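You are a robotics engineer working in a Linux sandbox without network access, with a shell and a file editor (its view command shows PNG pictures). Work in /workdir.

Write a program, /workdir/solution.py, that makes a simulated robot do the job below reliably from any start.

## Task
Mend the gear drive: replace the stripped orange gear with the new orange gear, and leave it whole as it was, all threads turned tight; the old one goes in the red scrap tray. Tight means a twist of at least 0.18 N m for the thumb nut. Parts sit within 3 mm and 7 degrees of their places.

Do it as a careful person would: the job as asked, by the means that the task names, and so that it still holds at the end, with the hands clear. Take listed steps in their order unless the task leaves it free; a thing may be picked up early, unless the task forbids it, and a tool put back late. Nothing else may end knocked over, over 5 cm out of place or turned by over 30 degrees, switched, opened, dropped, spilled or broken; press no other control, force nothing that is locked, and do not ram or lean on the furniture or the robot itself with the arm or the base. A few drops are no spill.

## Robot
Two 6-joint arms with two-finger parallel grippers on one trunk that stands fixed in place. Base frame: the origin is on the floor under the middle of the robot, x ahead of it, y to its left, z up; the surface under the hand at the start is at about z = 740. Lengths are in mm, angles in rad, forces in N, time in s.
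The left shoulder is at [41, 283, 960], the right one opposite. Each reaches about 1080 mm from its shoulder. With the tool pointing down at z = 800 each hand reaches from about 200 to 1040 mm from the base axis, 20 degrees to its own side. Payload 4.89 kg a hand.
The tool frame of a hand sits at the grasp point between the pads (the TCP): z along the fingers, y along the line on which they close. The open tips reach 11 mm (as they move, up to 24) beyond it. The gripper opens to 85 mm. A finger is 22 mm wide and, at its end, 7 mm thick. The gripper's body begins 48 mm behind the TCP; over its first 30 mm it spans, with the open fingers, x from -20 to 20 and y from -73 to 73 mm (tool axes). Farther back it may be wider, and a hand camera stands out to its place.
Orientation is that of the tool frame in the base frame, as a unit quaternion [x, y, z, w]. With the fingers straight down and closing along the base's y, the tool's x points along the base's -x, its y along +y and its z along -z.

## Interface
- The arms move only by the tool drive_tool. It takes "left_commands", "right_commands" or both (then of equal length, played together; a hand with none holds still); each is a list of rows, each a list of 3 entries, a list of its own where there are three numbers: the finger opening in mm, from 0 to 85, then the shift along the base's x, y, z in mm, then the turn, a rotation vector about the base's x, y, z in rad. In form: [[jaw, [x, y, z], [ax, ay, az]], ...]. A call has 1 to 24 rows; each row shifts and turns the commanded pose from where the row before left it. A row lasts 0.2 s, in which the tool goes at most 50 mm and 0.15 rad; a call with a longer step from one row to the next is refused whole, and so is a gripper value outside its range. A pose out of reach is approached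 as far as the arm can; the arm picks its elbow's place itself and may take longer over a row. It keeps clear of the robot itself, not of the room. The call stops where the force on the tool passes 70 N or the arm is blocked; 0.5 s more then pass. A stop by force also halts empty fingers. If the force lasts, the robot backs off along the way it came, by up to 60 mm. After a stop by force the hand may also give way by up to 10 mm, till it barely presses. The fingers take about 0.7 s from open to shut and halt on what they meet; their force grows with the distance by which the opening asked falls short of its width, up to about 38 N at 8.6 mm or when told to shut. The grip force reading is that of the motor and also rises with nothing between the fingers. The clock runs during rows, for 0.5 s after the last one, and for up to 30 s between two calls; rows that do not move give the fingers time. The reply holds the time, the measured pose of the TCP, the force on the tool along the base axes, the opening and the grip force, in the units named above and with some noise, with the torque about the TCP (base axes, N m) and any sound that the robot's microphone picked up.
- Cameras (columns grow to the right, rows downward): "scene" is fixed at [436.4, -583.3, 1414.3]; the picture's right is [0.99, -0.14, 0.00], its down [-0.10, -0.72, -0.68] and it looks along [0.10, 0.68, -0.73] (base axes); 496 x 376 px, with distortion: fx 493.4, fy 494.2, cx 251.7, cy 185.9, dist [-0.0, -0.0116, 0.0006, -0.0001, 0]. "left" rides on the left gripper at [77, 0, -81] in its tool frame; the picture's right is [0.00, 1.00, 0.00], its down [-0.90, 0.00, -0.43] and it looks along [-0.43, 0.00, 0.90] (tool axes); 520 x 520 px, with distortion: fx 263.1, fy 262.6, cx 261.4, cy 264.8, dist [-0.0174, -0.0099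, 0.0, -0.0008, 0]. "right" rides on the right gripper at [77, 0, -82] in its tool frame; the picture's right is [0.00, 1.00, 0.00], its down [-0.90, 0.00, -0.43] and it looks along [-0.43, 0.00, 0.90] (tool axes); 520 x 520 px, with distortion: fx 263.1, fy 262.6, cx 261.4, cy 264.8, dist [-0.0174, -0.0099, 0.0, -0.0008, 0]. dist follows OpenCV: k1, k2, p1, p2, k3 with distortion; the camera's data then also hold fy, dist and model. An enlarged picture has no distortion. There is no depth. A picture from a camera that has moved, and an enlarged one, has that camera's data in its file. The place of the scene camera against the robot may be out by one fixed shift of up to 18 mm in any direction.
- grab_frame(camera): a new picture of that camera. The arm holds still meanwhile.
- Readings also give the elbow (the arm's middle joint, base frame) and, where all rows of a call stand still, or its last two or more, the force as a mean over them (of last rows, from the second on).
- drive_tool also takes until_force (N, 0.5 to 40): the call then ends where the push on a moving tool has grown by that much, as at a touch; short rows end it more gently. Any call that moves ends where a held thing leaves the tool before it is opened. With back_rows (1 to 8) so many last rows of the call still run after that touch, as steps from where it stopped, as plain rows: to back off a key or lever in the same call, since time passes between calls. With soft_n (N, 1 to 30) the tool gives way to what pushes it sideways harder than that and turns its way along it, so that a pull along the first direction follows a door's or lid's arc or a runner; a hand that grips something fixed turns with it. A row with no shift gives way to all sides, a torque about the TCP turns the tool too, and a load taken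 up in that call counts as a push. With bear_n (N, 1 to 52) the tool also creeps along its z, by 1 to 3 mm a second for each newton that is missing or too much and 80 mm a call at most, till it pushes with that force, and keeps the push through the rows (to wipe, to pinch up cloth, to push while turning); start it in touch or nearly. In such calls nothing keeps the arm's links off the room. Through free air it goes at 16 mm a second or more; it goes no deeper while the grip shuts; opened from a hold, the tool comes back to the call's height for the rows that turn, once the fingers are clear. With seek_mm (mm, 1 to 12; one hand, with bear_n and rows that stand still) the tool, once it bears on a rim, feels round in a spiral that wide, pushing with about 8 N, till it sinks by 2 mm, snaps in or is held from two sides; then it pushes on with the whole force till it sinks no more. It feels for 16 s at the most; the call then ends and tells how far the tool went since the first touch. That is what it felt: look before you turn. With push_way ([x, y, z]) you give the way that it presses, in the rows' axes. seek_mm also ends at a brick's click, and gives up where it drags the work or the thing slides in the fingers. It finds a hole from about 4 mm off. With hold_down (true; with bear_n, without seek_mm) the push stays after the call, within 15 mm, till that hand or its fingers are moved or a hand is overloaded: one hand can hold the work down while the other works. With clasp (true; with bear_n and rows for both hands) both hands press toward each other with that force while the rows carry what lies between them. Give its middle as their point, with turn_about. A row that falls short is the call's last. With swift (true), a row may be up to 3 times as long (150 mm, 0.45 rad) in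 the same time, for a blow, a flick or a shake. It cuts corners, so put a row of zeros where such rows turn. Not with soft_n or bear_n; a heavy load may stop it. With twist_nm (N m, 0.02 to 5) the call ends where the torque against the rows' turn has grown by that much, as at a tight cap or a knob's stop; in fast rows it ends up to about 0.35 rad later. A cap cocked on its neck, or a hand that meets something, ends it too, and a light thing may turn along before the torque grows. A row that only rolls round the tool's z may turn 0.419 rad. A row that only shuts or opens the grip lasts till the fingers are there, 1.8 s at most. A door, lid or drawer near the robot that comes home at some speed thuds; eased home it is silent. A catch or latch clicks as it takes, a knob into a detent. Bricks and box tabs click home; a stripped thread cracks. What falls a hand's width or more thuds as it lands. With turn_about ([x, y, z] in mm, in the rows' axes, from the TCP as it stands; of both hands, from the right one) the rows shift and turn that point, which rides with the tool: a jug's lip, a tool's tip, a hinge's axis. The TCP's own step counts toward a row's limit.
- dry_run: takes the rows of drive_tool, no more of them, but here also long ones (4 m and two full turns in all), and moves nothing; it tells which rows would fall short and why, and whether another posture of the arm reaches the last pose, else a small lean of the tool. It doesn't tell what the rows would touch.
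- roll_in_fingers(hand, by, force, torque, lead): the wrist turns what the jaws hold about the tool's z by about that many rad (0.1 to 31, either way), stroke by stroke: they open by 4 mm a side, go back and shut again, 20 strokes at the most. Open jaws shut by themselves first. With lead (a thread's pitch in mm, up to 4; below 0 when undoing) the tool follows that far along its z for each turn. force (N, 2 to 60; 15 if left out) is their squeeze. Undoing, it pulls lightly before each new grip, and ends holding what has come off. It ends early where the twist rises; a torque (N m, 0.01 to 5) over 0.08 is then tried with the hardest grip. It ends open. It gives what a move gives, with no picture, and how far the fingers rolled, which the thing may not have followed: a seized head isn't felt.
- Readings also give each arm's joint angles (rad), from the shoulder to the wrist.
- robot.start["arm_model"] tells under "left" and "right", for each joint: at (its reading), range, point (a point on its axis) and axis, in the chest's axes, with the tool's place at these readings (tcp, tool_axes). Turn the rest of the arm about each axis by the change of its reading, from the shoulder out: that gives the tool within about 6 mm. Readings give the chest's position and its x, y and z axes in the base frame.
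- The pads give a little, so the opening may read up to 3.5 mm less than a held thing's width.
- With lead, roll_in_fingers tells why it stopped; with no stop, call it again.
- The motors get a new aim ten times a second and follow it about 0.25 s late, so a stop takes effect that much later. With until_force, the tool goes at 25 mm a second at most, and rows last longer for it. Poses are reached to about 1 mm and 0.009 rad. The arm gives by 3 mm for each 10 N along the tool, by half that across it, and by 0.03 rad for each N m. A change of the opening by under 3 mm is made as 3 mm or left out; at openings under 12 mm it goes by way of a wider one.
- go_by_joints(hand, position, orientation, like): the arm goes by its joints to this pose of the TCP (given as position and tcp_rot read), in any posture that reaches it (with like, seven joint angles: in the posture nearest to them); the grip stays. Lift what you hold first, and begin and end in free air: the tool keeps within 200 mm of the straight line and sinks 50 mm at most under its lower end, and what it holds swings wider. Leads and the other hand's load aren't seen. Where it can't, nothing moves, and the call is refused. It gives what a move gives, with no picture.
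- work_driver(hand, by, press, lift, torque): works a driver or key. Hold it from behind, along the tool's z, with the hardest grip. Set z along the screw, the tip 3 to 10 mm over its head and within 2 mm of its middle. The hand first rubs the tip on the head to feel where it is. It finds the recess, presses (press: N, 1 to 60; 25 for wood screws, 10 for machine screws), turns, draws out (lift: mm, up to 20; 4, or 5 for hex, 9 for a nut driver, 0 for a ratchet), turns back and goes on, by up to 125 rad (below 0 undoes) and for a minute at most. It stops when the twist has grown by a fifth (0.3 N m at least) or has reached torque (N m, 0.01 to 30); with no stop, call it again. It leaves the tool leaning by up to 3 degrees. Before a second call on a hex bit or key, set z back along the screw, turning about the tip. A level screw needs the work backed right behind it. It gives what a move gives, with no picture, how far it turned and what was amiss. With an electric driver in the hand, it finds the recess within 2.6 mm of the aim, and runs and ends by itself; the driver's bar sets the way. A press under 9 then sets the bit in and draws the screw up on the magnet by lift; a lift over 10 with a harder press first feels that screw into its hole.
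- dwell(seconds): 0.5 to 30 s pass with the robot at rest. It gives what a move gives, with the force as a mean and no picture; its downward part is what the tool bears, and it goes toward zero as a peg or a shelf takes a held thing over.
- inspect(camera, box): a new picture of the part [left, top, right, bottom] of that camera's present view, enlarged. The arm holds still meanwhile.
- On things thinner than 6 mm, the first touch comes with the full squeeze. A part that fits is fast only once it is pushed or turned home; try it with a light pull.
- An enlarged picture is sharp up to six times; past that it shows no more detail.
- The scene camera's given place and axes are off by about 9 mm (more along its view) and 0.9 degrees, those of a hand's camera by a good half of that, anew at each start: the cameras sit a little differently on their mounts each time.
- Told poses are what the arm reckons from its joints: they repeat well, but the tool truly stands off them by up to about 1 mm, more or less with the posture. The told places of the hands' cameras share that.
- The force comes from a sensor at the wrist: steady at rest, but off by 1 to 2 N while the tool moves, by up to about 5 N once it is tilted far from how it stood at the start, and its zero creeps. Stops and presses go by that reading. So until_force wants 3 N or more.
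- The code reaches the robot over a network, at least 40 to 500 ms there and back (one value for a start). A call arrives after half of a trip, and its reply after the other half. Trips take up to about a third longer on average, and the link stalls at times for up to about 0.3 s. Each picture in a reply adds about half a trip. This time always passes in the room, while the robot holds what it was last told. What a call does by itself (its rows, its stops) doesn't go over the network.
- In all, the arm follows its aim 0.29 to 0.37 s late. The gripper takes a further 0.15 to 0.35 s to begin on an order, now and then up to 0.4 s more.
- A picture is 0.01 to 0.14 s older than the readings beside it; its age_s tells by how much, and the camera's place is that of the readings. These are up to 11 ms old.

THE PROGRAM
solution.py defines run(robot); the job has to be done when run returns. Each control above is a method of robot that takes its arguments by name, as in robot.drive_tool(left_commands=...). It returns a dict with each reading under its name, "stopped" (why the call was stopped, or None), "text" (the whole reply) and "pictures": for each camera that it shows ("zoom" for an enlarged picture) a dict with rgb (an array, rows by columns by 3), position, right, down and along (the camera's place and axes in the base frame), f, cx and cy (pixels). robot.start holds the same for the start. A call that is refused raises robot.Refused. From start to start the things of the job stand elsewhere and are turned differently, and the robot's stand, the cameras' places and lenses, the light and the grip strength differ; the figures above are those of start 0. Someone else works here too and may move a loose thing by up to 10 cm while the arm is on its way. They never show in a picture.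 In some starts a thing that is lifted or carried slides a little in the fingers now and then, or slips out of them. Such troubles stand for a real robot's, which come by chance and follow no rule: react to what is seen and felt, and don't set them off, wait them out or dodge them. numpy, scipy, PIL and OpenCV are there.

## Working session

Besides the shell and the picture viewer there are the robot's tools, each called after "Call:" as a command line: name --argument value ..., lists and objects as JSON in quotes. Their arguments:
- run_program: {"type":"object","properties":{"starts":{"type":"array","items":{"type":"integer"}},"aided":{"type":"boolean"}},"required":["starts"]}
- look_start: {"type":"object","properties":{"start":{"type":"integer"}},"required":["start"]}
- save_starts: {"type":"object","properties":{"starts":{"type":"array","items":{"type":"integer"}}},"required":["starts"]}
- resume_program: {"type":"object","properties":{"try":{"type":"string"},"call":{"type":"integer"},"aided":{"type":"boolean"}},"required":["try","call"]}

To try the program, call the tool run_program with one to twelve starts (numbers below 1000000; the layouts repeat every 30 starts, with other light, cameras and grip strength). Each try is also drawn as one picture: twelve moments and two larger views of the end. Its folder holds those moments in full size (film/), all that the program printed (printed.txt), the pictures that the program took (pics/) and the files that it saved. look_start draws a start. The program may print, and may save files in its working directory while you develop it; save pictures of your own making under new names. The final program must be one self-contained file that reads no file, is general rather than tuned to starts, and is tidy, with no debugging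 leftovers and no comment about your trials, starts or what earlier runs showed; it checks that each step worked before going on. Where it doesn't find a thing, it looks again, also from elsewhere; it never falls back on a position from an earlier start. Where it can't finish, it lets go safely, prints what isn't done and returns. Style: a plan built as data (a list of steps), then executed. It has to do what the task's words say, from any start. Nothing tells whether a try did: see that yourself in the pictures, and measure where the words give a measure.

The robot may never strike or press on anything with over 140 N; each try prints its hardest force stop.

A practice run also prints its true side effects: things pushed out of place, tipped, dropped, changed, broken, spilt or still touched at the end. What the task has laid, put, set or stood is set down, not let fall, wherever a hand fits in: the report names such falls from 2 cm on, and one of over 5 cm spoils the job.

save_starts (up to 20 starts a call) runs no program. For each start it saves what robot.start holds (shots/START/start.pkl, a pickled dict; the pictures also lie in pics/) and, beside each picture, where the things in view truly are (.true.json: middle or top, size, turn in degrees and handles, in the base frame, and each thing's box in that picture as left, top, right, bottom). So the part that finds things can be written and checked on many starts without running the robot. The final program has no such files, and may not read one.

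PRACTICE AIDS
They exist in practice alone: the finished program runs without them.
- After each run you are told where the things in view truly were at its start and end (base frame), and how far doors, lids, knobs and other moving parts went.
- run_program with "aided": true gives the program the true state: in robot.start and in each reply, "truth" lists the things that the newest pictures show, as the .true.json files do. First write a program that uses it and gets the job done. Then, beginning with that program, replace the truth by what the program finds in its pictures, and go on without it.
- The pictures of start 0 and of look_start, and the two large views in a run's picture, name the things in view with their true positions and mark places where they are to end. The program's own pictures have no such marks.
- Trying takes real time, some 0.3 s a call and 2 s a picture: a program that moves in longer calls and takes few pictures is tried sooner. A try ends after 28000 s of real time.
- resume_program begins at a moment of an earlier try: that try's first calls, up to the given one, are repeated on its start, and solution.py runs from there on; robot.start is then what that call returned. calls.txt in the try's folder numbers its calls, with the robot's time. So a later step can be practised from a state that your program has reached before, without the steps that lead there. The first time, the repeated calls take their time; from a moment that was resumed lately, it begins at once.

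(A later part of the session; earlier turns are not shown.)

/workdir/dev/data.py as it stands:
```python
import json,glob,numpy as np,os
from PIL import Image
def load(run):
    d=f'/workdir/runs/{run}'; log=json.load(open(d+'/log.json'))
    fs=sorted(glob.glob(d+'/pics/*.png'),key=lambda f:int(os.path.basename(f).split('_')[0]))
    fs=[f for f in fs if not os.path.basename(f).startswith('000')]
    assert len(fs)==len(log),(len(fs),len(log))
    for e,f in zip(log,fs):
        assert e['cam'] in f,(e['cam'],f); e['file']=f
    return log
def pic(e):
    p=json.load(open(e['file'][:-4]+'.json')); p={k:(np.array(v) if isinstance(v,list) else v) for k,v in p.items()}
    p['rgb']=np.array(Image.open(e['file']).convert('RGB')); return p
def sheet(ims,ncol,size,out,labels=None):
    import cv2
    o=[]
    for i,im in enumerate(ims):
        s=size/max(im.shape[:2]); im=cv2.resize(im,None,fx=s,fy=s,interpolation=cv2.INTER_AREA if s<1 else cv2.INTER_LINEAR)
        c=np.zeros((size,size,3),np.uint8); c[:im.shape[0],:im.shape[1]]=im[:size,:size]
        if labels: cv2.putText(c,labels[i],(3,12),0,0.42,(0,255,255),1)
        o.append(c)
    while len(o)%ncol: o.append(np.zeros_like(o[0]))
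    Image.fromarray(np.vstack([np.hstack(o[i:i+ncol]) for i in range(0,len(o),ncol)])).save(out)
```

Call:
run_program --starts '[4,12,23,17]' --aided true

```text
start 4: the program ran to its end; ended at 545 s after 282 calls; force stops 0; side effects: none; picture: runs/013_start4/film.png
truly, at the start (base frame, mm): small green gear middle [540.0, 37.0, 782.0], turned -70.0 degrees; new orange gear middle [439.0, -82.0, 752.0], turned 83.0 degrees; large blue gear middle [540.0, -57.0, 782.0], turned -90.0 degrees; wooden strip middle [540.0, -10.0, 792.0], turned -90.0 degrees; thumb nut middle [540.0, 82.0, 802.0], turned -90.0 degrees; thumb nut middle [540.0, -102.0, 802.0], turned -90.0 degrees; stripped orange gear middle [540.0, -6.0, 782.0], turned -90.0 degrees; red scrap tray top [545.0, 225.0, 752.0], turned -90.0 degrees; yellow painting t-shirt middle [705.0, 521.0, 775.0], its own corners (two of the hem, then the upper outer ends) [[710.0, 602.0, 742.0], [728.0, 526.0, 741.0], [607.0, 505.0, 741.0], [778.0, 582.0, 743.0]], the middle of its top edge [652.0, 429.0, 742.0], 17% lying open; gear drive leaflet middle [837.0, 12.0, 873.0], turned -76.0 degrees; drive base middle [540.0, -10.0, 777.0], turned -90.0 degrees; black work board middle [505.0, -10.0, 747.0], turned -90.0 degrees; red scrap tray middle [545.0, 225.0, 760.0], turned -90.0 degrees; folded red t-shirt middle [710.0, -553.0, 771.0], turned -89.0 degrees; folded blue t-shirt middle [718.0, -548.0, 750.0], turned -91.0 degrees
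truly, at the end (base frame, mm): small green gear middle [540.0, 35.0, 782.0], turned -74.0 degrees; new orange gear middle [522.0, -13.0, 783.0], turned 126.0 degrees; large blue gear middle [540.0, -58.0, 782.0], turned -92.0 degrees; wooden strip middle [563.0, 168.0, 775.0], turned 74.0 degrees; thumb nut middle [540.0, 81.0, 807.0], turned 8.0 degrees; thumb nut middle [540.0, -103.0, 802.0], turned -37.0 degrees; stripped orange gear middle [647.0, 222.0, 756.0], turned -107.0 degrees; red scrap tray top [651.0, 220.0, 752.0], turned -109.0 degrees; drive base middle [540.0, -11.0, 777.0], turned -90.0 degrees; black work board middle [505.0, -11.0, 747.0], turned -90.0 degrees; gear drive leaflet middle [838.0, 11.0, 873.0], turned -76.0 degrees; red scrap tray middle [651.0, 220.0, 760.0], turned -109.0 degrees
own at 778.1 True
grip wooden strip t 241.0 inhand [-0.2 -0.3 18.9] dyaw 180 tilt 0 gap 20.0 gf 39.3 z 811.9
up wooden strip t 245.1 inhand [-0.5 -0.3 19.8] dyaw 180 tilt 0 gap 20.0 gf 39.7 z 844.8
  down at 771.9 True
grip stripped orange gear t 267.9 inhand [-0.6 -0.5 15.1] dyaw 180 tilt 1 gap 54.8 gf 39.9 z 798.1
up stripped orange gear t 271.6 inhand [-0.8 -0.6 15.9] dyaw 180 tilt 1 gap 54.8 gf 39.8 z 844.9
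  down at 772.4 True
pre t 295.7 inhand [-0.1  1.1 17.3] dyaw 75 tilt 0 gap 68.4 gf 0.0 z 769.3
grip new orange gear t 297.8 inhand [-0.1 -0.7 15.2] dyaw 74 tilt 1 gap 53.6 gf 39.7 z 769.2
up new orange gear t 299.9 inhand [ 0.5 -0.4 16. ] dyaw 74 tilt 1 gap 53.6 gf 39.8 z 845.0
hover new orange gear t 305.0 inhand [ 1.2 -0.3 15.7] dyaw 74 tilt 0 gap 53.6 gf 39.7 z 827.7
  push 17.797736311593553 True [0.5, 0.8, 0.9]
  push 17.69773631159353 True [0.2, 0.7, 1.6]
  push 17.69773631159353 True [-0.1, 0.4, 2.6]
seated new orange gear t 310.9 inhand [ 1.9 -0.3 15.9] dyaw 74 tilt 0 gap 53.6 gf 39.8 z 815.9
grip wooden strip t 333.9 inhand [-0.9 -0.9 21.3] dyaw 180 tilt 0 gap 20.0 gf 40.2 z 772.3
hover wooden strip t 338.8 inhand [-1.6  0.1 21.7] dyaw 180 tilt 0 gap 20.0 gf 39.6 z 844.7
  push 16.69763888930561 True [0.4, 0.8, 1.0]
  push 16.597638889305586 True [0.1, 0.4, 1.5]
  push 16.597638889305586 True [0.3, 0.7, 1.1]
seated wooden strip t 346.4 inhand [-1.2 -0.3 21.8] dyaw 180 tilt 0 gap 20.0 gf 39.9 z 830.8
grip nut t 363.9 inhand [ 0.3 -0.1 17.6] dyaw 143 tilt 3 gap 28.0 gf 39.8 z 773.6
hover nut t 370.3 inhand [ 1.4  0.8 17.2] dyaw 143 tilt 3 gap 28.0 gf 39.8 z 844.2
  trim 2 [1.1 0.3]
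  bear -0.6 [-0.7, 0.4, 6.6]
seated nut t 380.2 inhand [ 0.4  0.8 17.4] dyaw 145 tilt 0 gap 27.6 gf 39.2 z 825.4
  strokes 1 wrist 1.094 z 822.8
snug nut t 398.5 inhand [-1.  -0.3 15.8] dyaw 191 tilt 0 gap 27.2 gf 39.6 z 822.8
  tighten False 51
  tighten False 52
  tighten False 51
tight nut t 429.4 inhand [-0.5 -0.5 15.7] dyaw 46 tilt 0 gap 28.0 gf 39.6 z 822.7
grip nut t 445.3 inhand [-0.2 -0.6 16.8] dyaw 157 tilt 0 gap 25.6 gf 39.7 z 773.8
hover nut t 451.6 inhand [ 0.8  0.8 16.7] dyaw 158 tilt 0 gap 25.6 gf 39.9 z 844.7
  trim 2 [0.2 0. ]
  bear -0.1 [0.6, 0.9, 5.5]
seated nut t 459.3 inhand [ 1.1  1.  17.4] dyaw 158 tilt 0 gap 25.6 gf 39.8 z 825.4
  strokes 6 wrist 0.979 z 816.7
snug nut t 527.2 inhand [ 0.7 -0.7 13.7] dyaw 21 tilt 0 gap 26.0 gf 38.9 z 816.7
  tighten True 24
tight nut t 536.6 inhand [-0.6 -0.4 15. ] dyaw 346 tilt 0 gap 26.8 gf 40.3 z 817.0

start 12: the program ran to its end; ended at 321 s after 150 calls; force stops 0; side effects: none; picture: runs/013_start12/film.png
truly, at the start (base frame, mm): small green gear middle [440.0, -113.0, 782.0], turned -70.0 degrees; new orange gear middle [320.0, -362.0, 752.0], turned 160.0 degrees; large blue gear middle [440.0, -206.0, 782.0], turned -90.0 degrees; wooden strip middle [440.0, -160.0, 792.0], turned -90.0 degrees; thumb nut middle [440.0, -68.0, 802.0], turned -90.0 degrees; thumb nut middle [440.0, -252.0, 802.0], turned -90.0 degrees; stripped orange gear middle [440.0, -155.0, 782.0], turned -90.0 degrees; red scrap tray top [445.0, 75.0, 752.0], turned -90.0 degrees; folded red t-shirt middle [610.0, -703.0, 771.0], turned -89.0 degrees; folded blue t-shirt middle [619.0, -698.0, 750.0], turned -91.0 degrees; gear drive leaflet middle [736.0, -70.0, 873.0], turned -92.0 degrees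; red scrap tray middle [445.0, 75.0, 760.0], turned -90.0 degrees; drive base middle [440.0, -160.0, 777.0], turned -90.0 degrees; black work board middle [405.0, -160.0, 747.0], turned -90.0 degrees
truly, at the end (base frame, mm): small green gear middle [441.0, -114.0, 782.0], turned -70.0 degrees; new orange gear middle [320.0, -362.0, 752.0], turned 160.0 degrees; large blue gear middle [441.0, -206.0, 782.0], turned -90.0 degrees; wooden strip middle [291.0, -10.0, 750.0], turned -90.0 degrees; thumb nut middle [351.0, -90.0, 755.0], turned 158.0 degrees; thumb nut middle [351.0, -140.0, 755.0], turned 173.0 degrees; stripped orange gear middle [445.0, 75.0, 756.0], turned -90.0 degrees; red scrap tray top [445.0, 75.0, 752.0], turned -90.0 degrees; black work board middle [405.0, -160.0, 747.0], turned -90.0 degrees; drive base middle [440.0, -160.0, 777.0], turned -90.0 degrees; yellow painting t-shirt middle [605.0, 371.0, 775.0], its own corners (two of the hem, then the upper outer ends) [[609.0, 452.0, 742.0], [628.0, 376.0, 741.0], [507.0, 355.0, 741.0], [678.0, 432.0, 743.0]], the middle of its top edge [552.0, 279.0, 742.0], 17% lying open
board 747.7986111281214
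off5 nut t 123.0 inhand [ 0.3 -0.5 23. ] dyaw 173 tilt 0 gap 27.5 gf 33.4 z 837.0
up nut t 127.7 inhand [-0.   0.3 23.1] dyaw 173 tilt 0 gap 27.5 gf 33.1 z 854.1
  down at 778.2 True
off5 nut t 222.4 inhand [ 0.1  0.1 22.9] dyaw 158 tilt 0 gap 25.9 gf 33.4 z 837.9
up nut t 227.3 inhand [-0.2  0.3 22.8] dyaw 158 tilt 0 gap 25.9 gf 33.9 z 853.8
  down at 778.1 True
grip wooden strip t 252.7 inhand [-0.1 -0.1 19.4] dyaw 180 tilt 0 gap 20.0 gf 33.9 z 812.4
up wooden strip t 257.4 inhand [ 0.  -0.2 20.1] dyaw 180 tilt 0 gap 20.0 gf 33.9 z 845.1
  down at 772.1 True
grip stripped orange gear t 282.1 inhand [-0.2 -0.3 15.4] dyaw 180 tilt 1 gap 54.7 gf 33.8 z 798.4
up stripped orange gear t 286.1 inhand [-0.3 -0.2 16.1] dyaw 180 tilt 1 gap 54.7 gf 33.5 z 845.1
  down at 772.8 True
pre t 313.0 inhand [ 1.5  0.2 40.1] dyaw 165 tilt 0 gap 68.4 gf 0.0 z 792.1
LOST grip new orange gear 35.3
[{'name': 'small green gear', 'centre': [441.0, -114.0, 782.0], 'yaw': -70.0, 'tilt': 0}, {'name': 'new orange gear', 'centre': [320.0, -362.0, 752.0], 'yaw': 160.0, 'tilt': 0}, {'name': 'large blue gear', 'centre': [441.0, -206.0, 782.0], 'yaw': -90.0, 'tilt': 0}, {'name': 'wooden strip', 'centre': [291.0, -10.0, 750.0], 'yaw': -90.0, 'tilt': 0}, {'name': 'thumb nut', 'centre': [351.0, -90.0, 755.0], 'yaw': 158.0, 'tilt': 0}, {'name': 'thumb nut', 'centre': [351.0, -140.0, 755.0], 'yaw': 173.0, 'tilt': 0}, {'name': 'stripped orange gear', 'centre': [445.0, 75.0, 756.0], 'yaw': -90.0, 'tilt': 0}, {'name': 'black work board', 'centre': [405.0, -160.0, 747.0], 'yaw': -90.0, 'tilt': 0}, {'name': 'drive base', 'centre': [440.0, -160.0, 777.0], 'yaw': -90.0, 'tilt': 0}, {'name': 'yellow painting t-shirt', 'centre': [605.0, 371.0, 775.0], 'yaw': None, 'tilt': None}]

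start 23: the program ran to its end; ended at 521 s after 270 calls; force stops 0; side effects: none; picture: runs/013_start23/film.png
truly, at the start (base frame, mm): small green gear middle [590.0, -163.0, 782.0], turned -70.0 degrees; new orange gear middle [468.0, -244.0, 752.0], turned 28.0 degrees; large blue gear middle [590.0, -257.0, 782.0], turned -90.0 degrees; wooden strip middle [590.0, -210.0, 792.0], turned -90.0 degrees; thumb nut middle [590.0, -118.0, 802.0], turned -90.0 degrees; thumb nut middle [590.0, -302.0, 802.0], turned -90.0 degrees; stripped orange gear middle [590.0, -206.0, 782.0], turned -90.0 degrees; red scrap tray top [574.0, -27.0, 752.0], turned 91.0 degrees; red scrap tray middle [574.0, -27.0, 760.0], turned 91.0 degrees; gear drive leaflet middle [880.0, -150.0, 873.0], turned -106.0 degrees; drive base middle [590.0, -210.0, 777.0], turned -90.0 degrees; black work board middle [555.0, -210.0, 747.0], turned -90.0 degrees; yellow painting t-shirt middle [755.0, 321.0, 775.0], its own corners (two of the hem, then the upper outer ends) [[760.0, 402.0, 742.0], [778.0, 326.0, 741.0], [657.0, 305.0, 741.0], [828.0, 382.0, 743.0]], the middle of its top edge [702.0, 229.0, 742.0], 17% lying open
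truly, at the end (base frame, mm): small green gear middle [590.0, -164.0, 782.0], turned -70.0 degrees; new orange gear middle [590.0, -206.0, 782.0], turned 119.0 degrees; large blue gear middle [590.0, -257.0, 782.0], turned -90.0 degrees; wooden strip middle [590.0, -211.0, 792.0], turned -91.0 degrees; thumb nut middle [591.0, -118.0, 803.0], turned -179.0 degrees; thumb nut middle [637.0, -311.0, 762.0], turned -107.0 degrees; stripped orange gear middle [573.0, -27.0, 756.0], turned -89.0 degrees; red scrap tray top [574.0, -27.0, 752.0], turned 91.0 degrees; drive base middle [590.0, -210.0, 777.0], turned -90.0 degrees; black work board middle [555.0, -210.0, 747.0], turned -90.0 degrees; red scrap tray middle [574.0, -27.0, 760.0], turned 91.0 degrees; gear drive leaflet middle [880.0, -150.0, 873.0], turned -106.0 degrees
ge gear t 274.8 inhand [-0.6 -0.2 15.1] dyaw 15 tilt 2 gap 53.6 gf 42.7 z 845.1
hover new orange gear t 279.2 inhand [-1.3 -0.5 12.2] dyaw 15 tilt 1 gap 53.2 gf 42.9 z 828.2
  push 0.09619503351518688 True [0.6, -0.4, 0.3]
seated new orange gear t 284.1 inhand [-0.8 -0.  11.8] dyaw 15 tilt 1 gap 53.2 gf 42.7 z 794.8
grip wooden strip t 304.2 inhand [ 0.3 -0.3 20.9] dyaw 180 tilt 2 gap 20.0 gf 42.9 z 771.9
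hover wooden strip t 308.2 inhand [-0.1 -0.3 20.9] dyaw 180 tilt 2 gap 20.0 gf 42.9 z 844.9
  push 0.6006486767254273 True [-0.4, 0.1, 1.5]
seated wooden strip t 312.9 inhand [ 0.4 -0.3 21. ] dyaw 180 tilt 2 gap 20.0 gf 42.8 z 814.0
grip nut t 328.5 inhand [-1.4  0.4 16.3] dyaw 159 tilt 1 gap 26.0 gf 42.7 z 773.3
hover nut t 334.0 inhand [-0.7 -0.6 16.5] dyaw 159 tilt 0 gap 26.0 gf 42.9 z 844.5
  trim 1 [0.3 0.3]
  bear -2.8 [-1.2, -0.3, 4.8]
seated nut t 340.2 inhand [ 0.1 -0.  14.5] dyaw 158 tilt 0 gap 25.6 gf 42.8 z 822.5
  strokes 5 wrist 0.311 z 818.7
snug nut t 394.9 inhand [ 0.3 -0.1 15.7] dyaw 336 tilt 0 gap 26.0 gf 42.6 z 818.7
  tighten False 51
  tighten False 51
  tighten False 51
tight nut t 422.5 inhand [-0.2  0.5 15.5] dyaw 228 tilt 0 gap 27.6 gf 42.7 z 818.5
grip nut t 436.9 inhand [-0.4  0.  17.6] dyaw 175 tilt 1 gap 28.0 gf 42.5 z 773.6
hover nut t 442.4 inhand [ 1.   0.3 16.1] dyaw 148 tilt 2 gap 27.2 gf 42.3 z 844.1
  trim 0 [0.1 0.4]
  bear 5.5 [0.6, 1.6, 4.9]
seated nut t 447.3 inhand [ 1.7 -0.8 16.4] dyaw 148 tilt 2 gap 27.2 gf 42.4 z 830.4
  strokes 6 wrist 2.313 z 818.7
LOST snug nut 10.0
[{'name': 'small green gear', 'centre': [590.0, -164.0, 782.0], 'yaw': -70.0, 'tilt': 0}, {'name': 'new orange gear', 'centre': [590.0, -206.0, 782.0], 'yaw': 119.0, 'tilt': 0}, {'name': 'large blue gear', 'centre': [590.0, -257.0, 782.0], 'yaw': -90.0, 'tilt': 0}, {'name': 'wooden strip', 'centre': [590.0, -211.0, 792.0], 'yaw': -91.0, 'tilt': 0}, {'name': 'thumb nut', 'centre': [591.0, -118.0, 803.0], 'yaw': -179.0, 'tilt': 0}, {'name': 'thumb nut', 'centre': [637.0, -311.0, 762.0], 'yaw': -107.0, 'tilt': 137}, {'name': 'stripped orange gear', 'centre': [573.0, -27.0, 756.0], 'yaw': -89.0, 'tilt': 0}, {'name': 'drive base', 'centre': [590.0, -210.0, 777.0], 'yaw':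 -90.0, 'tilt': 0}, {'name': 'black work board', 'centre': [555.0, -210.0, 747.0], 'yaw': -90.0, 'tilt': 0}, {'name': 'red scrap tray', 'centre': [574.0, -27.0, 760.0], 'yaw': 91.0, 'tilt': 0}, {'name': 'gear drive leaflet', 'centre': [880.0, -150.0, 873.0], 'yaw': -106.0, 'tilt': 0}]

start 17: the program ran to its end; ended at 482 s after 232 calls; force stops 0; side effects: none; picture: runs/013_start17/film.png
truly, at the start (base frame, mm): small green gear middle [490.0, -63.0, 782.0], turned -70.0 degrees; new orange gear middle [372.0, -261.0, 752.0], turned -31.0 degrees; large blue gear middle [490.0, -157.0, 782.0], turned -90.0 degrees; wooden strip middle [490.0, -110.0, 792.0], turned -90.0 degrees; thumb nut middle [490.0, -18.0, 802.0], turned -90.0 degrees; thumb nut middle [490.0, -202.0, 802.0], turned -90.0 degrees; stripped orange gear middle [490.0, -106.0, 782.0], turned -90.0 degrees; red scrap tray top [495.0, 125.0, 752.0], turned -90.0 degrees; red scrap tray middle [495.0, 125.0, 760.0], turned -90.0 degrees; gear drive leaflet middle [727.0, -68.0, 873.0], turned -90.0 degrees; drive base middle [490.0, -110.0, 777.0], turned -90.0 degrees; black work board middle [455.0, -110.0, 747.0], turned -90.0 degrees; folded red t-shirt middle [660.0, -653.0, 771.0], turned -89.0 degrees; folded blue t-shirt middle [668.0, -648.0, 750.0], turned -91.0 degrees; yellow painting t-shirt middle [655.0, 421.0, 775.0], its own corners (two of the hem, then the upper outer ends) [[660.0, 502.0, 742.0], [678.0, 426.0, 741.0], [557.0, 405.0, 741.0], [728.0, 482.0, 743.0]], the middle of its top edge [602.0, 329.0, 742.0], 17% lying open
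truly, at the end (base frame, mm): small green gear middle [491.0, -62.0, 782.0], turned -70.0 degrees; new orange gear middle [491.0, -105.0, 782.0], turned 89.0 degrees; large blue gear middle [491.0, -156.0, 782.0], turned -90.0 degrees; wooden strip middle [491.0, -110.0, 792.0], turned -90.0 degrees; thumb nut middle [528.0, 55.0, 755.0], turned -176.0 degrees; thumb nut middle [402.0, -89.0, 755.0], turned 167.0 degrees; stripped orange gear middle [495.0, 125.0, 756.0], turned -90.0 degrees; red scrap tray top [495.0, 125.0, 752.0], turned -90.0 degrees; drive base middle [490.0, -110.0, 777.0], turned -90.0 degrees; black work board middle [455.0, -110.0, 747.0], turned -90.0 degrees; red scrap tray middle [495.0, 125.0, 760.0], turned -90.0 degrees; gear drive leaflet middle [727.0, -68.0, 873.0], turned -90.0 degrees
en strip t 240.2 inhand [ 0.3 -1.1 19.2] dyaw 180 tilt 0 gap 20.0 gf 41.6 z 845.2
  down at 771.9 True
grip stripped orange gear t 262.3 inhand [ 0.3 -1.  15.1] dyaw 180 tilt 1 gap 54.9 gf 41.6 z 798.1
up stripped orange gear t 265.9 inhand [ 0.2 -1.3 16.2] dyaw 180 tilt 1 gap 54.9 gf 42.5 z 845.2
  down at 772.8 True
pre t 289.7 inhand [ 0.  -0.2 17. ] dyaw 345 tilt 0 gap 68.4 gf 0.0 z 769.0
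grip new orange gear t 291.7 inhand [ 0.1  0.9 14.9] dyaw 345 tilt 2 gap 53.6 gf 41.8 z 768.9
up new orange gear t 293.8 inhand [-0.6  0.2 14.9] dyaw 345 tilt 2 gap 53.6 gf 41.7 z 844.9
hover new orange gear t 299.4 inhand [ 0.8 -0.8 15.2] dyaw 345 tilt 3 gap 53.6 gf 41.5 z 827.2
  push 15.701486123187237 True [-1.1, -0.4, 0.1]
  push 0.10148612318721462 True [-0.6, 0.1, -0.3]
seated new orange gear t 305.5 inhand [-0.2 -1.1 14.8] dyaw 345 tilt 3 gap 53.6 gf 41.6 z 797.8
grip wooden strip t 327.4 inhand [ 0.2 -0.7 21.3] dyaw 180 tilt 0 gap 20.0 gf 41.3 z 772.3
hover wooden strip t 331.9 inhand [-0.  -0.6 21.9] dyaw 180 tilt 0 gap 20.0 gf 41.7 z 844.9
  push -0.5991087335113434 True [-1.3, -0.4, 0.8]
seated wooden strip t 337.2 inhand [-0.2 -0.  20.8] dyaw 180 tilt 0 gap 20.0 gf 41.4 z 813.8
grip nut t 354.2 inhand [-0.8  0.3 16.6] dyaw 159 tilt 2 gap 26.5 gf 42.1 z 773.6
hover nut t 360.4 inhand [ 1.1 -0.  16.7] dyaw 159 tilt 2 gap 26.0 gf 41.9 z 844.7
  trim 2 [-0.3 -0.7]
  bear 5.3 [-1.1, -0.3, 5.9]
seated nut t 368.8 inhand [ 0.7 -0.2 16.8] dyaw 159 tilt 2 gap 26.0 gf 41.7 z 830.8
  strokes 9 wrist -2.819 z 818.6
LOST snug nut 10.4
[{'name': 'small green gear', 'centre': [491.0, -62.0, 782.0], 'yaw': -70.0, 'tilt': 0}, {'name': 'new orange gear', 'centre': [491.0, -105.0, 782.0], 'yaw': 89.0, 'tilt': 0}, {'name': 'large blue gear', 'centre': [491.0, -156.0, 782.0], 'yaw': -90.0, 'tilt': 0}, {'name': 'wooden strip', 'centre': [491.0, -110.0, 792.0], 'yaw': -90.0, 'tilt': 0}, {'name': 'thumb nut', 'centre': [528.0, 55.0, 755.0], 'yaw': -176.0, 'tilt': 0}, {'name': 'thumb nut', 'centre': [402.0, -89.0, 755.0], 'yaw': 167.0, 'tilt': 0}, {'name': 'stripped orange gear', 'centre': [495.0, 125.0, 756.0], 'yaw': -90.0, 'tilt': 0}, {'name': 'drive base', 'centre': [490.0, -110.0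, 777.0], 'yaw': -90.0, 'tilt': 0}, {'name': 'black work board', 'centre': [455.0, -110.0, 747.0], 'yaw': -90.0, 'tilt': 0}, {'name': 'red scrap tray', 'centre': [495.0, 125.0, 760.0], 'yaw': -90.0, 'tilt': 0}, {'name': 'gear drive leaflet', 'centre': [727.0, -68.0, 873.0], 'yaw': -90.0, 'tilt': 0}]
```

```bash
cd /workdir/dev; python3 -c "
from data import *
L=load('013_start4')
last=None
for i,e in enumerate(L):
    t=[(x['name'][:9],x['centre'],x['yaw']) for x in e['truth'] if 'tray' in x['name'] or 'wooden' in x['name']]
    if t!=last and i>50: print(i,e['tag'],e['t'],t)
    last=t
"; grep -h '!!\|MOVED' ../runs/013*/printed.txt; python3 -c "
from PIL import Image
im=Image.open('../runs/013_start4/film.png'); im.resize((im.width*3//4,im.height*3//4)).save('t.png')"
```

```text
52 grip_strip 333.9 [('wooden st', [391.0, 140.0, 751.0], -90.0), ('red scrap', [545.0, 225.0, 760.0], -90.0)]
54 hover_strip 338.8 [('wooden st', [541.0, -11.0, 823.0], -90.0), ('red scrap', [545.0, 225.0, 760.0], -90.0)]
56 seated_strip 346.4 [('wooden st', [541.0, -13.0, 809.0], -90.0), ('red scrap', [545.0, 225.0, 760.0], -90.0)]
65 seated_nut 380.2 [('wooden st', [540.0, -9.0, 808.0], -90.0), ('red scrap', [545.0, 225.0, 760.0], -90.0)]
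66 snug_nut 398.5 [('wooden st', [568.0, 167.0, 775.0], 72.0), ('red scrap', [651.0, 220.0, 760.0], -109.0)]
67 tight_nut 429.4 [('wooden st', [569.0, 167.0, 777.0], 71.0), ('red scrap', [651.0, 220.0, 760.0], -109.0)]
68 drive_studs-1 436.0 [('wooden st', [569.0, 167.0, 775.0], 71.0), ('red scrap', [651.0, 220.0, 760.0], -109.0)]
76 snug_nut 527.2 [('wooden st', [564.0, 168.0, 775.0], 74.0), ('red scrap', [651.0, 220.0, 760.0], -109.0)]
78 drive_end 543.2 [('wooden st', [563.0, 168.0, 775.0], 74.0), ('red scrap', [651.0, 220.0, 760.0], -109.0)]
```

View /workdir/dev/t.png

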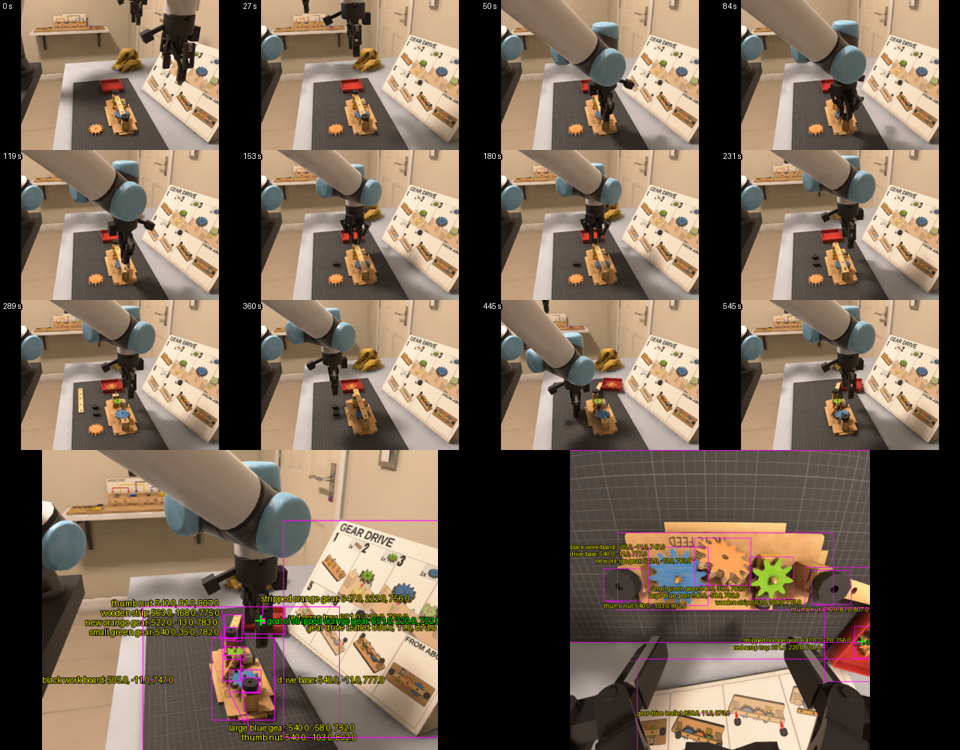

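```bash
cd /workdir && ls && ls dev runs && cat dev/aided1.py
```

```text
__pycache__
dev
pics
runs
shots
solution.py
start0
dev:
aided1.py
base.py
data.py
m0.png
m1.png
m2.png
m3.png
m4.png
mont.py
summ.py
summ2.py
t.png
t2.png
tile.py

runs:
003_start0
004_start0
005_start0
006_start0
007_start0
008_start0
009_start0
010_start0
011_start1
011_start23
011_start4
012_start1
013_start12
013_start17
013_start23
013_start4
import json
import numpy as np
from scipy.spatial.transform import Rotation as Rot
DOWN = Rot.from_quat([0,1,0,0])
def yawrot(y): return Rot.from_euler('z',y)*DOWN
def tip(g): return np.sqrt(57.5**2-(g/2-5.5)**2)-33.0
class Arm:
    def __init__(s, robot):
        s.r=robot; s.read(robot.start); s.jaw=85; s.resync()
    def read(s,o):
        s.o=o; s.pos=np.array(o['right_position'],float); s.rot=Rot.from_quat(o['right_tcp_rot'])
        q=o['right_joint angles']; m=(s.rot*DOWN.inv()).as_matrix(); y=np.arctan2(-m[0,1],m[1,1])
        s.yaw=y+2*np.pi*np.round((q[0]-q[6]-y)/2/np.pi); s.wrist=q[6]; s.gap=o['right_finger_gap']
    def resync(s):
        s.aim=s.pos.copy(); s.aim_yaw=s.yaw; s.lean=(yawrot(s.yaw)*s.rot.inv()).as_rotvec()
    def play(s,rows,**kw):
        while rows:
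            o=s.r.drive_tool(right_commands=rows[:24],**kw); rows=rows[24:]
            if o['stopped']: break
        s.read(o)
        if o['stopped'] and 'asked' not in o['stopped']: print('!!',o['clock'],o['stopped'])
        for l in o['text'].split('\n'):
            if not l.startswith(('left','right','chest','clock','stopped')): print('!! text',o['clock'],l)
        return o['stopped']
    def move(s,pos=None,yaw=None,jaw=None,step=40,rest=0,**kw):
        pos=s.aim if pos is None else np.array(pos,float); yaw=s.aim_yaw if yaw is None else yaw
        if jaw is not None: s.jaw=jaw
        d=pos-s.aim; dy=yaw-s.aim_yaw
        roll=np.linalg.norm(d)<1e-6 and not s.lean.any()
        n=max(1,int(np.ceil(np.linalg.norm(d)/step)),int(np.ceil(abs(dy)/(0.4 if roll else 0.135))))
        rows=[[s.jaw,(d/n).tolist(),[0,0,dy/n]] for i in range(n)]
        if s.lean.any(): rows.insert(0,[s.jaw,[0,0,0],s.lean.tolist()])
        s.aim=pos.copy(); s.aim_yaw=yaw; s.lean=np.zeros(3)
        st=s.play(rows+[[s.jaw,[0,0,0],[0,0,0]]]*rest,**kw)
        if st:
            if 'on the row' in st and np.hypot(*d[:2])<1e-6 and abs(dy)<1e-6: s.aim[2]=s.pos[2]
            else: s.resync()
        return st
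    def to_z(s,z,**kw): return s.move([s.aim[0],s.aim[1],z],**kw)
    def grip(s,g):
        s.jaw=g; return s.play([[g,[0,0,0],[0,0,0]]])
    def regrip(s,ang):
        s.aim_yaw-=ang; Z=[0,0,0]; s.play([[36,Z,Z]]+[[36,Z,[0,0,-ang/14]]]*14+[[36,Z,Z],[10,Z,Z]])
    def trim(s,xy):
        for k in range(3):
            e=xy-s.pos[:2]
            if np.hypot(*e)<0.45: break
            s.move(s.aim+[*e,0])
        print('  trim',k,(xy-s.pos[:2]).round(1))
    def turn(s,ang,dz=0,step=0.41,**kw):
        n=int(np.ceil(abs(ang)/step)); s.aim[2]+=dz; s.aim_yaw-=ang
        st=s.play([[s.jaw,[0,0,dz/n],[0,0,-ang/n]]]*n,**kw)
        if st: s.resync()
        return st
class Job:
    def __init__(s,robot):
        s.r=robot; s.a=Arm(robot); s.log=[]; s.T={}
        p=robot.start['pictures']['right']; R=s.a.rot.as_matrix()
        s.mR=R.T@np.array([p['right'],p['down'],p['along']]).T; s.mt=R.T@(p['position']-s.a.pos); s.K=(p['f'],p['cx'],p['cy'])
        s.note(robot.start)
    def note(s,o):
        ts=[t for t in o['truth'] if 'centre' in t]
        for n in set(t['name'] for t in ts):
            if n!='thumb nut': s.T[n]=[t for t in ts if t['name']==n][0]
        s.nuts=[t for t in ts if t['name']=='thumb nut']
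        return ts
    def rec(s,tag,o,cam):
        ts=s.note(o); o=s.a.o
        s.log.append(dict(tag=tag,cam=cam,t=o['clock'],pos=o['right_position'],quat=o['right_tcp_rot'],gap=o['right_finger_gap'],jaw=s.a.jaw,truth=[{k:t.get(k) for k in('name','centre','yaw','tilt')} for t in ts]))
        json.dump(s.log,open('log.json','w'))
    def frame(s,tag): s.rec(tag,s.r.grab_frame(camera='right'),'right')
    def zoom(s,tag,P,half):
        R=s.a.rot.as_matrix(); d=(R@s.mR).T@(np.array(P)-s.a.pos-R@s.mt); f,cx,cy=s.K
        h=min(259,max(44,f*half/d[2])); u=np.clip(cx+f*d[0]/d[2],h,520-h); v=np.clip(cy+f*d[1]/d[2],h,520-h)
        s.rec(tag,s.r.inspect(camera='right',box=[int(u-h),int(v-h),int(u+h),int(v+h)]),'zoom')
    def P(s,n): return np.array(s.T[n]['centre'])
    def nut_near(s,xy): return min(s.nuts,key=lambda t:np.hypot(*(np.array(t['centre'][:2])-xy[:2])))
    def rel(s,tag,t):
        d=s.a.rot.inv().apply(np.array(t['centre'])-s.a.pos)
        print(tag,'t',s.a.o['clock'],'inhand',d.round(1),'dyaw %.0f'%((t['yaw']-np.degrees(s.a.yaw))%360),'tilt',t['tilt'],'gap',s.a.gap,'gf',s.a.o['right_grip_force'],'z',s.a.pos[2])
        return d
    def look_drive(s,tag):
        a=s.a; c=s.P('drive base'); a.to_z(max(a.aim[2],850)); a.move([c[0]+30,c[1],860],0,jaw=85,rest=1)
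        for y in (-75,0,75): s.zoom(tag,[c[0],c[1]+y,790],48)
    def held(s,tag,kind):
        a=s.a
        if a.gap<dict(n=22,w=15).get(kind[0] if kind!='new orange gear' else 'g',45):
            print('LOST',tag,kind,a.gap); s.frame('lost'); a.to_z(950); a.move(yaw=0,jaw=85); s.frame('lost'); print(s.log[-1]['truth']); raise StopIteration
        if kind=='nut':
            s.zoom(tag+'_nut',a.pos+[0,0,-11],22); return s.rel(tag+' nut',s.nut_near(a.pos))
        if kind=='wooden strip':
            s.zoom(tag+'_strip',a.pos+a.rot.apply([55,0,20]),50); s.zoom(tag+'_strip',a.pos+a.rot.apply([-35,0,20]),55)
        else: s.zoom(tag+'_'+kind[:3],a.pos+[0,0,-11],38)
        return s.rel(tag+' '+kind,s.T[kind])
    def setdown(s,xy,z,jaw,yaw):
        a=s.a; a.move([xy[0],xy[1],a.aim[2]],yaw); a.to_z(z+8,step=20); st=a.to_z(z-8,step=2,until_force=4); print('  down at',a.pos[2],bool(st))
        a.grip(jaw); a.to_z(850,step=25)
    def stud(s,e):
        b=s.T['drive base']; return np.array(b['centre'][:2])+[0,92*e]
    def nut_off(s,e,park):
        a=s.a; s.look_drive('drive_nuts%d'%e); xy=np.array(s.nut_near(s.stud(e))['centre'][:2])
        a.move([*xy,850],0,jaw=40); s.zoom('nut_on',[*xy,810],25); a.turn(round((2.65-a.wrist)/0.6283)*0.6283 if False else 2.83-a.wrist); a.to_z(821.5,step=10)
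        for i in range(8):
            if i==0: a.grip(10)
            a.turn(-5.655,0.9)
            if i<7: a.regrip(5.655)
        a.to_z(a.aim[2]+5,step=3); s.held('off5','nut'); a.to_z(850,step=10); a.move(yaw=0); d=s.held('up','nut')
        s.setdown(park,748+d[2]+7.5,42,0); s.zoom('nut_parked',[*park,763],30)
    def nut_on(s,e,park):
        a=s.a; s.look_drive('drive_studs%d'%e); xy=s.stud(e)
        a.move([*park,850],0,jaw=85); s.frame('nut_search'); p=np.array(s.nut_near(np.array(park))['centre']); s.zoom('nut_board',[p[0],p[1],763],30)
        a.move([p[0],p[1],850],0,jaw=42); a.to_z(774,step=15); a.grip(10); s.held('grip','nut'); a.to_z(845,step=20)
        a.move([*xy,845],0); a.turn(-2.83-a.wrist); d=s.held('hover','nut')
        off=a.rot.apply(d)[:2]
        if np.hypot(*off)>1.6: a.move([*(xy-off),845])
        z=801.3+7.5+d[2]; a.to_z(z+8,step=10); a.trim(xy-(off if np.hypot(*off)>1.6 else 0))
        a.play([[a.jaw,[0,0,0],[0,0,0]]]*4+[[a.jaw,[0,0,0],[0,0,0.15*k]] for k in (-1,-1,-1,-1,1,1,1,1)]+[[a.jaw,[0,0,0],[0,0,0]]]*2,bear_n=5); print('  bear',round(a.pos[2]-z,1),a.o['right_force'])
        a.resync(); s.held('seated','nut'); a.grip(38); a.move([*xy,827.5]); a.grip(10)
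        for i in range(10):
            st=a.turn(2.83-a.wrist,max(-0.9,821-a.aim[2]),twist_nm=0.1)
            if st: break
            a.regrip(-5.655)
        print('  strokes',i,'wrist',a.wrist,'z',a.pos[2]); s.held('snug','nut')
        for k in range(3):
            a.grip(38); n=int((a.wrist-0)/0.6283)
            if n>0: a.turn(-n*0.6283)
            a.grip(10); y=a.yaw; st=a.turn(0.9,step=0.04,twist_nm=0.3); print('  tighten',bool(st),round(np.degrees(y-a.yaw)))
            if st: break
        s.held('tight','nut'); a.grip(42); a.to_z(850,step=15)
    def run(s):
        a=s.a; r=s.r
        d=np.array([350,520,1100])-r.start['left_position']; r.drive_tool(left_commands=[[85,(d/14).tolist(),[0,0,0]]]*14)
        a.move([450,-130,1100],0,rest=1); s.frame('survey0')
        g=s.P('new orange gear')
        for k,(yaw,dx,dy,z) in enumerate([(0,0,0,1000),(0,30,-90,860),(0,30,90,860),(1.7,0,0,850),(0,0,0,850),(-1.7,0,0,850)]):
            a.move([g[0]+dx,g[1]+dy,z],yaw,rest=1); s.zoom('calib',g+[0,0,4.5],45)
            if np.abs(s.P('new orange gear')-g).max()>2: print('GEAR MOVED',g,s.P('new orange gear')); g=s.P('new orange gear')
        c=s.P('drive base'); a.move([c[0]-20,c[1],1020],0,rest=1); s.frame('survey1')
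        tray=s.P('red scrap tray')
        cand=[c[:2]+[-90,y] for y in (20,70,-30,-80,120,-130,-180)]
        cand=[p for p in cand if np.hypot(*(p-g[:2]))>62 and np.hypot(*(p-tray[:2]))>95]
        pk={-1:cand[0],1:cand[1]}; ps=c[:2]+[-150,150]
        a.move([*pk[-1],800],0,jaw=30); a.to_z(778); a.to_z(765,step=2,until_force=4); print('board',a.pos[2]-tip(a.gap)); a.to_z(850)
        for e in (-1,1): s.nut_off(e,pk[e])
        s.look_drive('drive_strip'); p=s.P('wooden strip'); H=np.pi/2
        a.move([p[0],p[1],850],H,jaw=32); a.to_z(816,step=15); a.to_z(806,step=2,until_force=4); a.to_z(a.aim[2]+1.6); a.grip(5); s.held('grip','wooden strip')
        a.to_z(835,step=4); a.to_z(845); d=s.held('up','wooden strip'); s.setdown(ps,748+d[2]+2.5,32,H)
        s.look_drive('drive_old'); p=s.P('stripped orange gear')
        a.move([p[0],p[1],850],H,jaw=68); a.to_z(798.5,step=10); a.grip(35); s.held('grip','stripped orange gear'); a.to_z(820,step=4); a.to_z(845)
        d=s.held('up','stripped orange gear'); t=s.P('red scrap tray'); a.move([t[0],t[1]-20,860],H); s.frame('tray')
        if np.abs(s.P('red scrap tray')-tray).max()>2: print('TRAY MOVED',tray,s.P('red scrap tray'))
        t=s.P('red scrap tray'); s.setdown(t[:2],752+4.5+d[2],64,H); s.frame('tray_done')
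        s.look_drive('drive_peg'); peg=s.P('drive base')[:2]+[0,4.5]
        a.move([g[0],g[1],850],0,rest=1); s.frame('gear_search')
        if np.abs(s.P('new orange gear')-g).max()>2: print('GEAR MOVED',g,s.P('new orange gear'))
        g=s.P('new orange gear'); s.zoom('gear_board',g+[0,0,4.5],40); y=np.radians((s.T['new orange gear']['yaw'])%30-15)
        a.move([g[0],g[1],850],y,jaw=68); a.to_z(769.5,step=15); s.frame('pre'); s.rel('pre',s.T['new orange gear']); a.grip(35); s.held('grip','new orange gear'); a.to_z(845,step=20); s.held('up','new orange gear')
        a.move([*peg,845],H+np.radians(15)); a.to_z(828); d=s.held('hover','new orange gear'); off=a.rot.apply(d)[:2]
        if np.hypot(*off)>1.6: a.move([*(peg-off),828])
        z=782.5+d[2]
        for k in range(3):
            st=a.to_z(z-3,step=2,until_force=6); print('  push',a.pos[2]-z,bool(st),a.o['right_force'])
            if a.pos[2]<z+1.5: break
        s.held('seated','new orange gear'); a.grip(64); a.to_z(850,step=15)
        s.look_drive('drive_new'); c=s.P('drive base')
        a.move([*ps,900],H,jaw=85); s.frame('strip_search'); p=s.P('wooden strip')
        for y in (-55,55): s.zoom('strip_board',p+[0,y,2.5],60)
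        a.move([p[0],p[1],850],H,jaw=32); a.to_z(778,step=20); a.to_z(765,step=2,until_force=4); a.to_z(a.aim[2]+1.4); a.grip(5); s.held('grip','wooden strip'); a.to_z(845,step=20)
        a.move([c[0],c[1],845],H); d=s.held('hover','wooden strip'); off=a.rot.apply(d)[:2]
        if np.hypot(*off)>1.6: a.move([*(c[:2]-off),845])
        z=792.5+d[2]; a.to_z(z+20)
        for k in range(3):
            st=a.to_z(z-3,step=2,until_force=6); print('  push',a.pos[2]-z,bool(st),a.o['right_force'])
            if a.pos[2]<z+1.5: break
        s.held('seated','wooden strip'); a.grip(32); a.to_z(850,step=15)
        for e in (1,-1): s.nut_on(e,pk[e])
        s.look_drive('drive_end')
def run(robot):
    try: Job(robot).run()
    except StopIteration: pass
    pass
```

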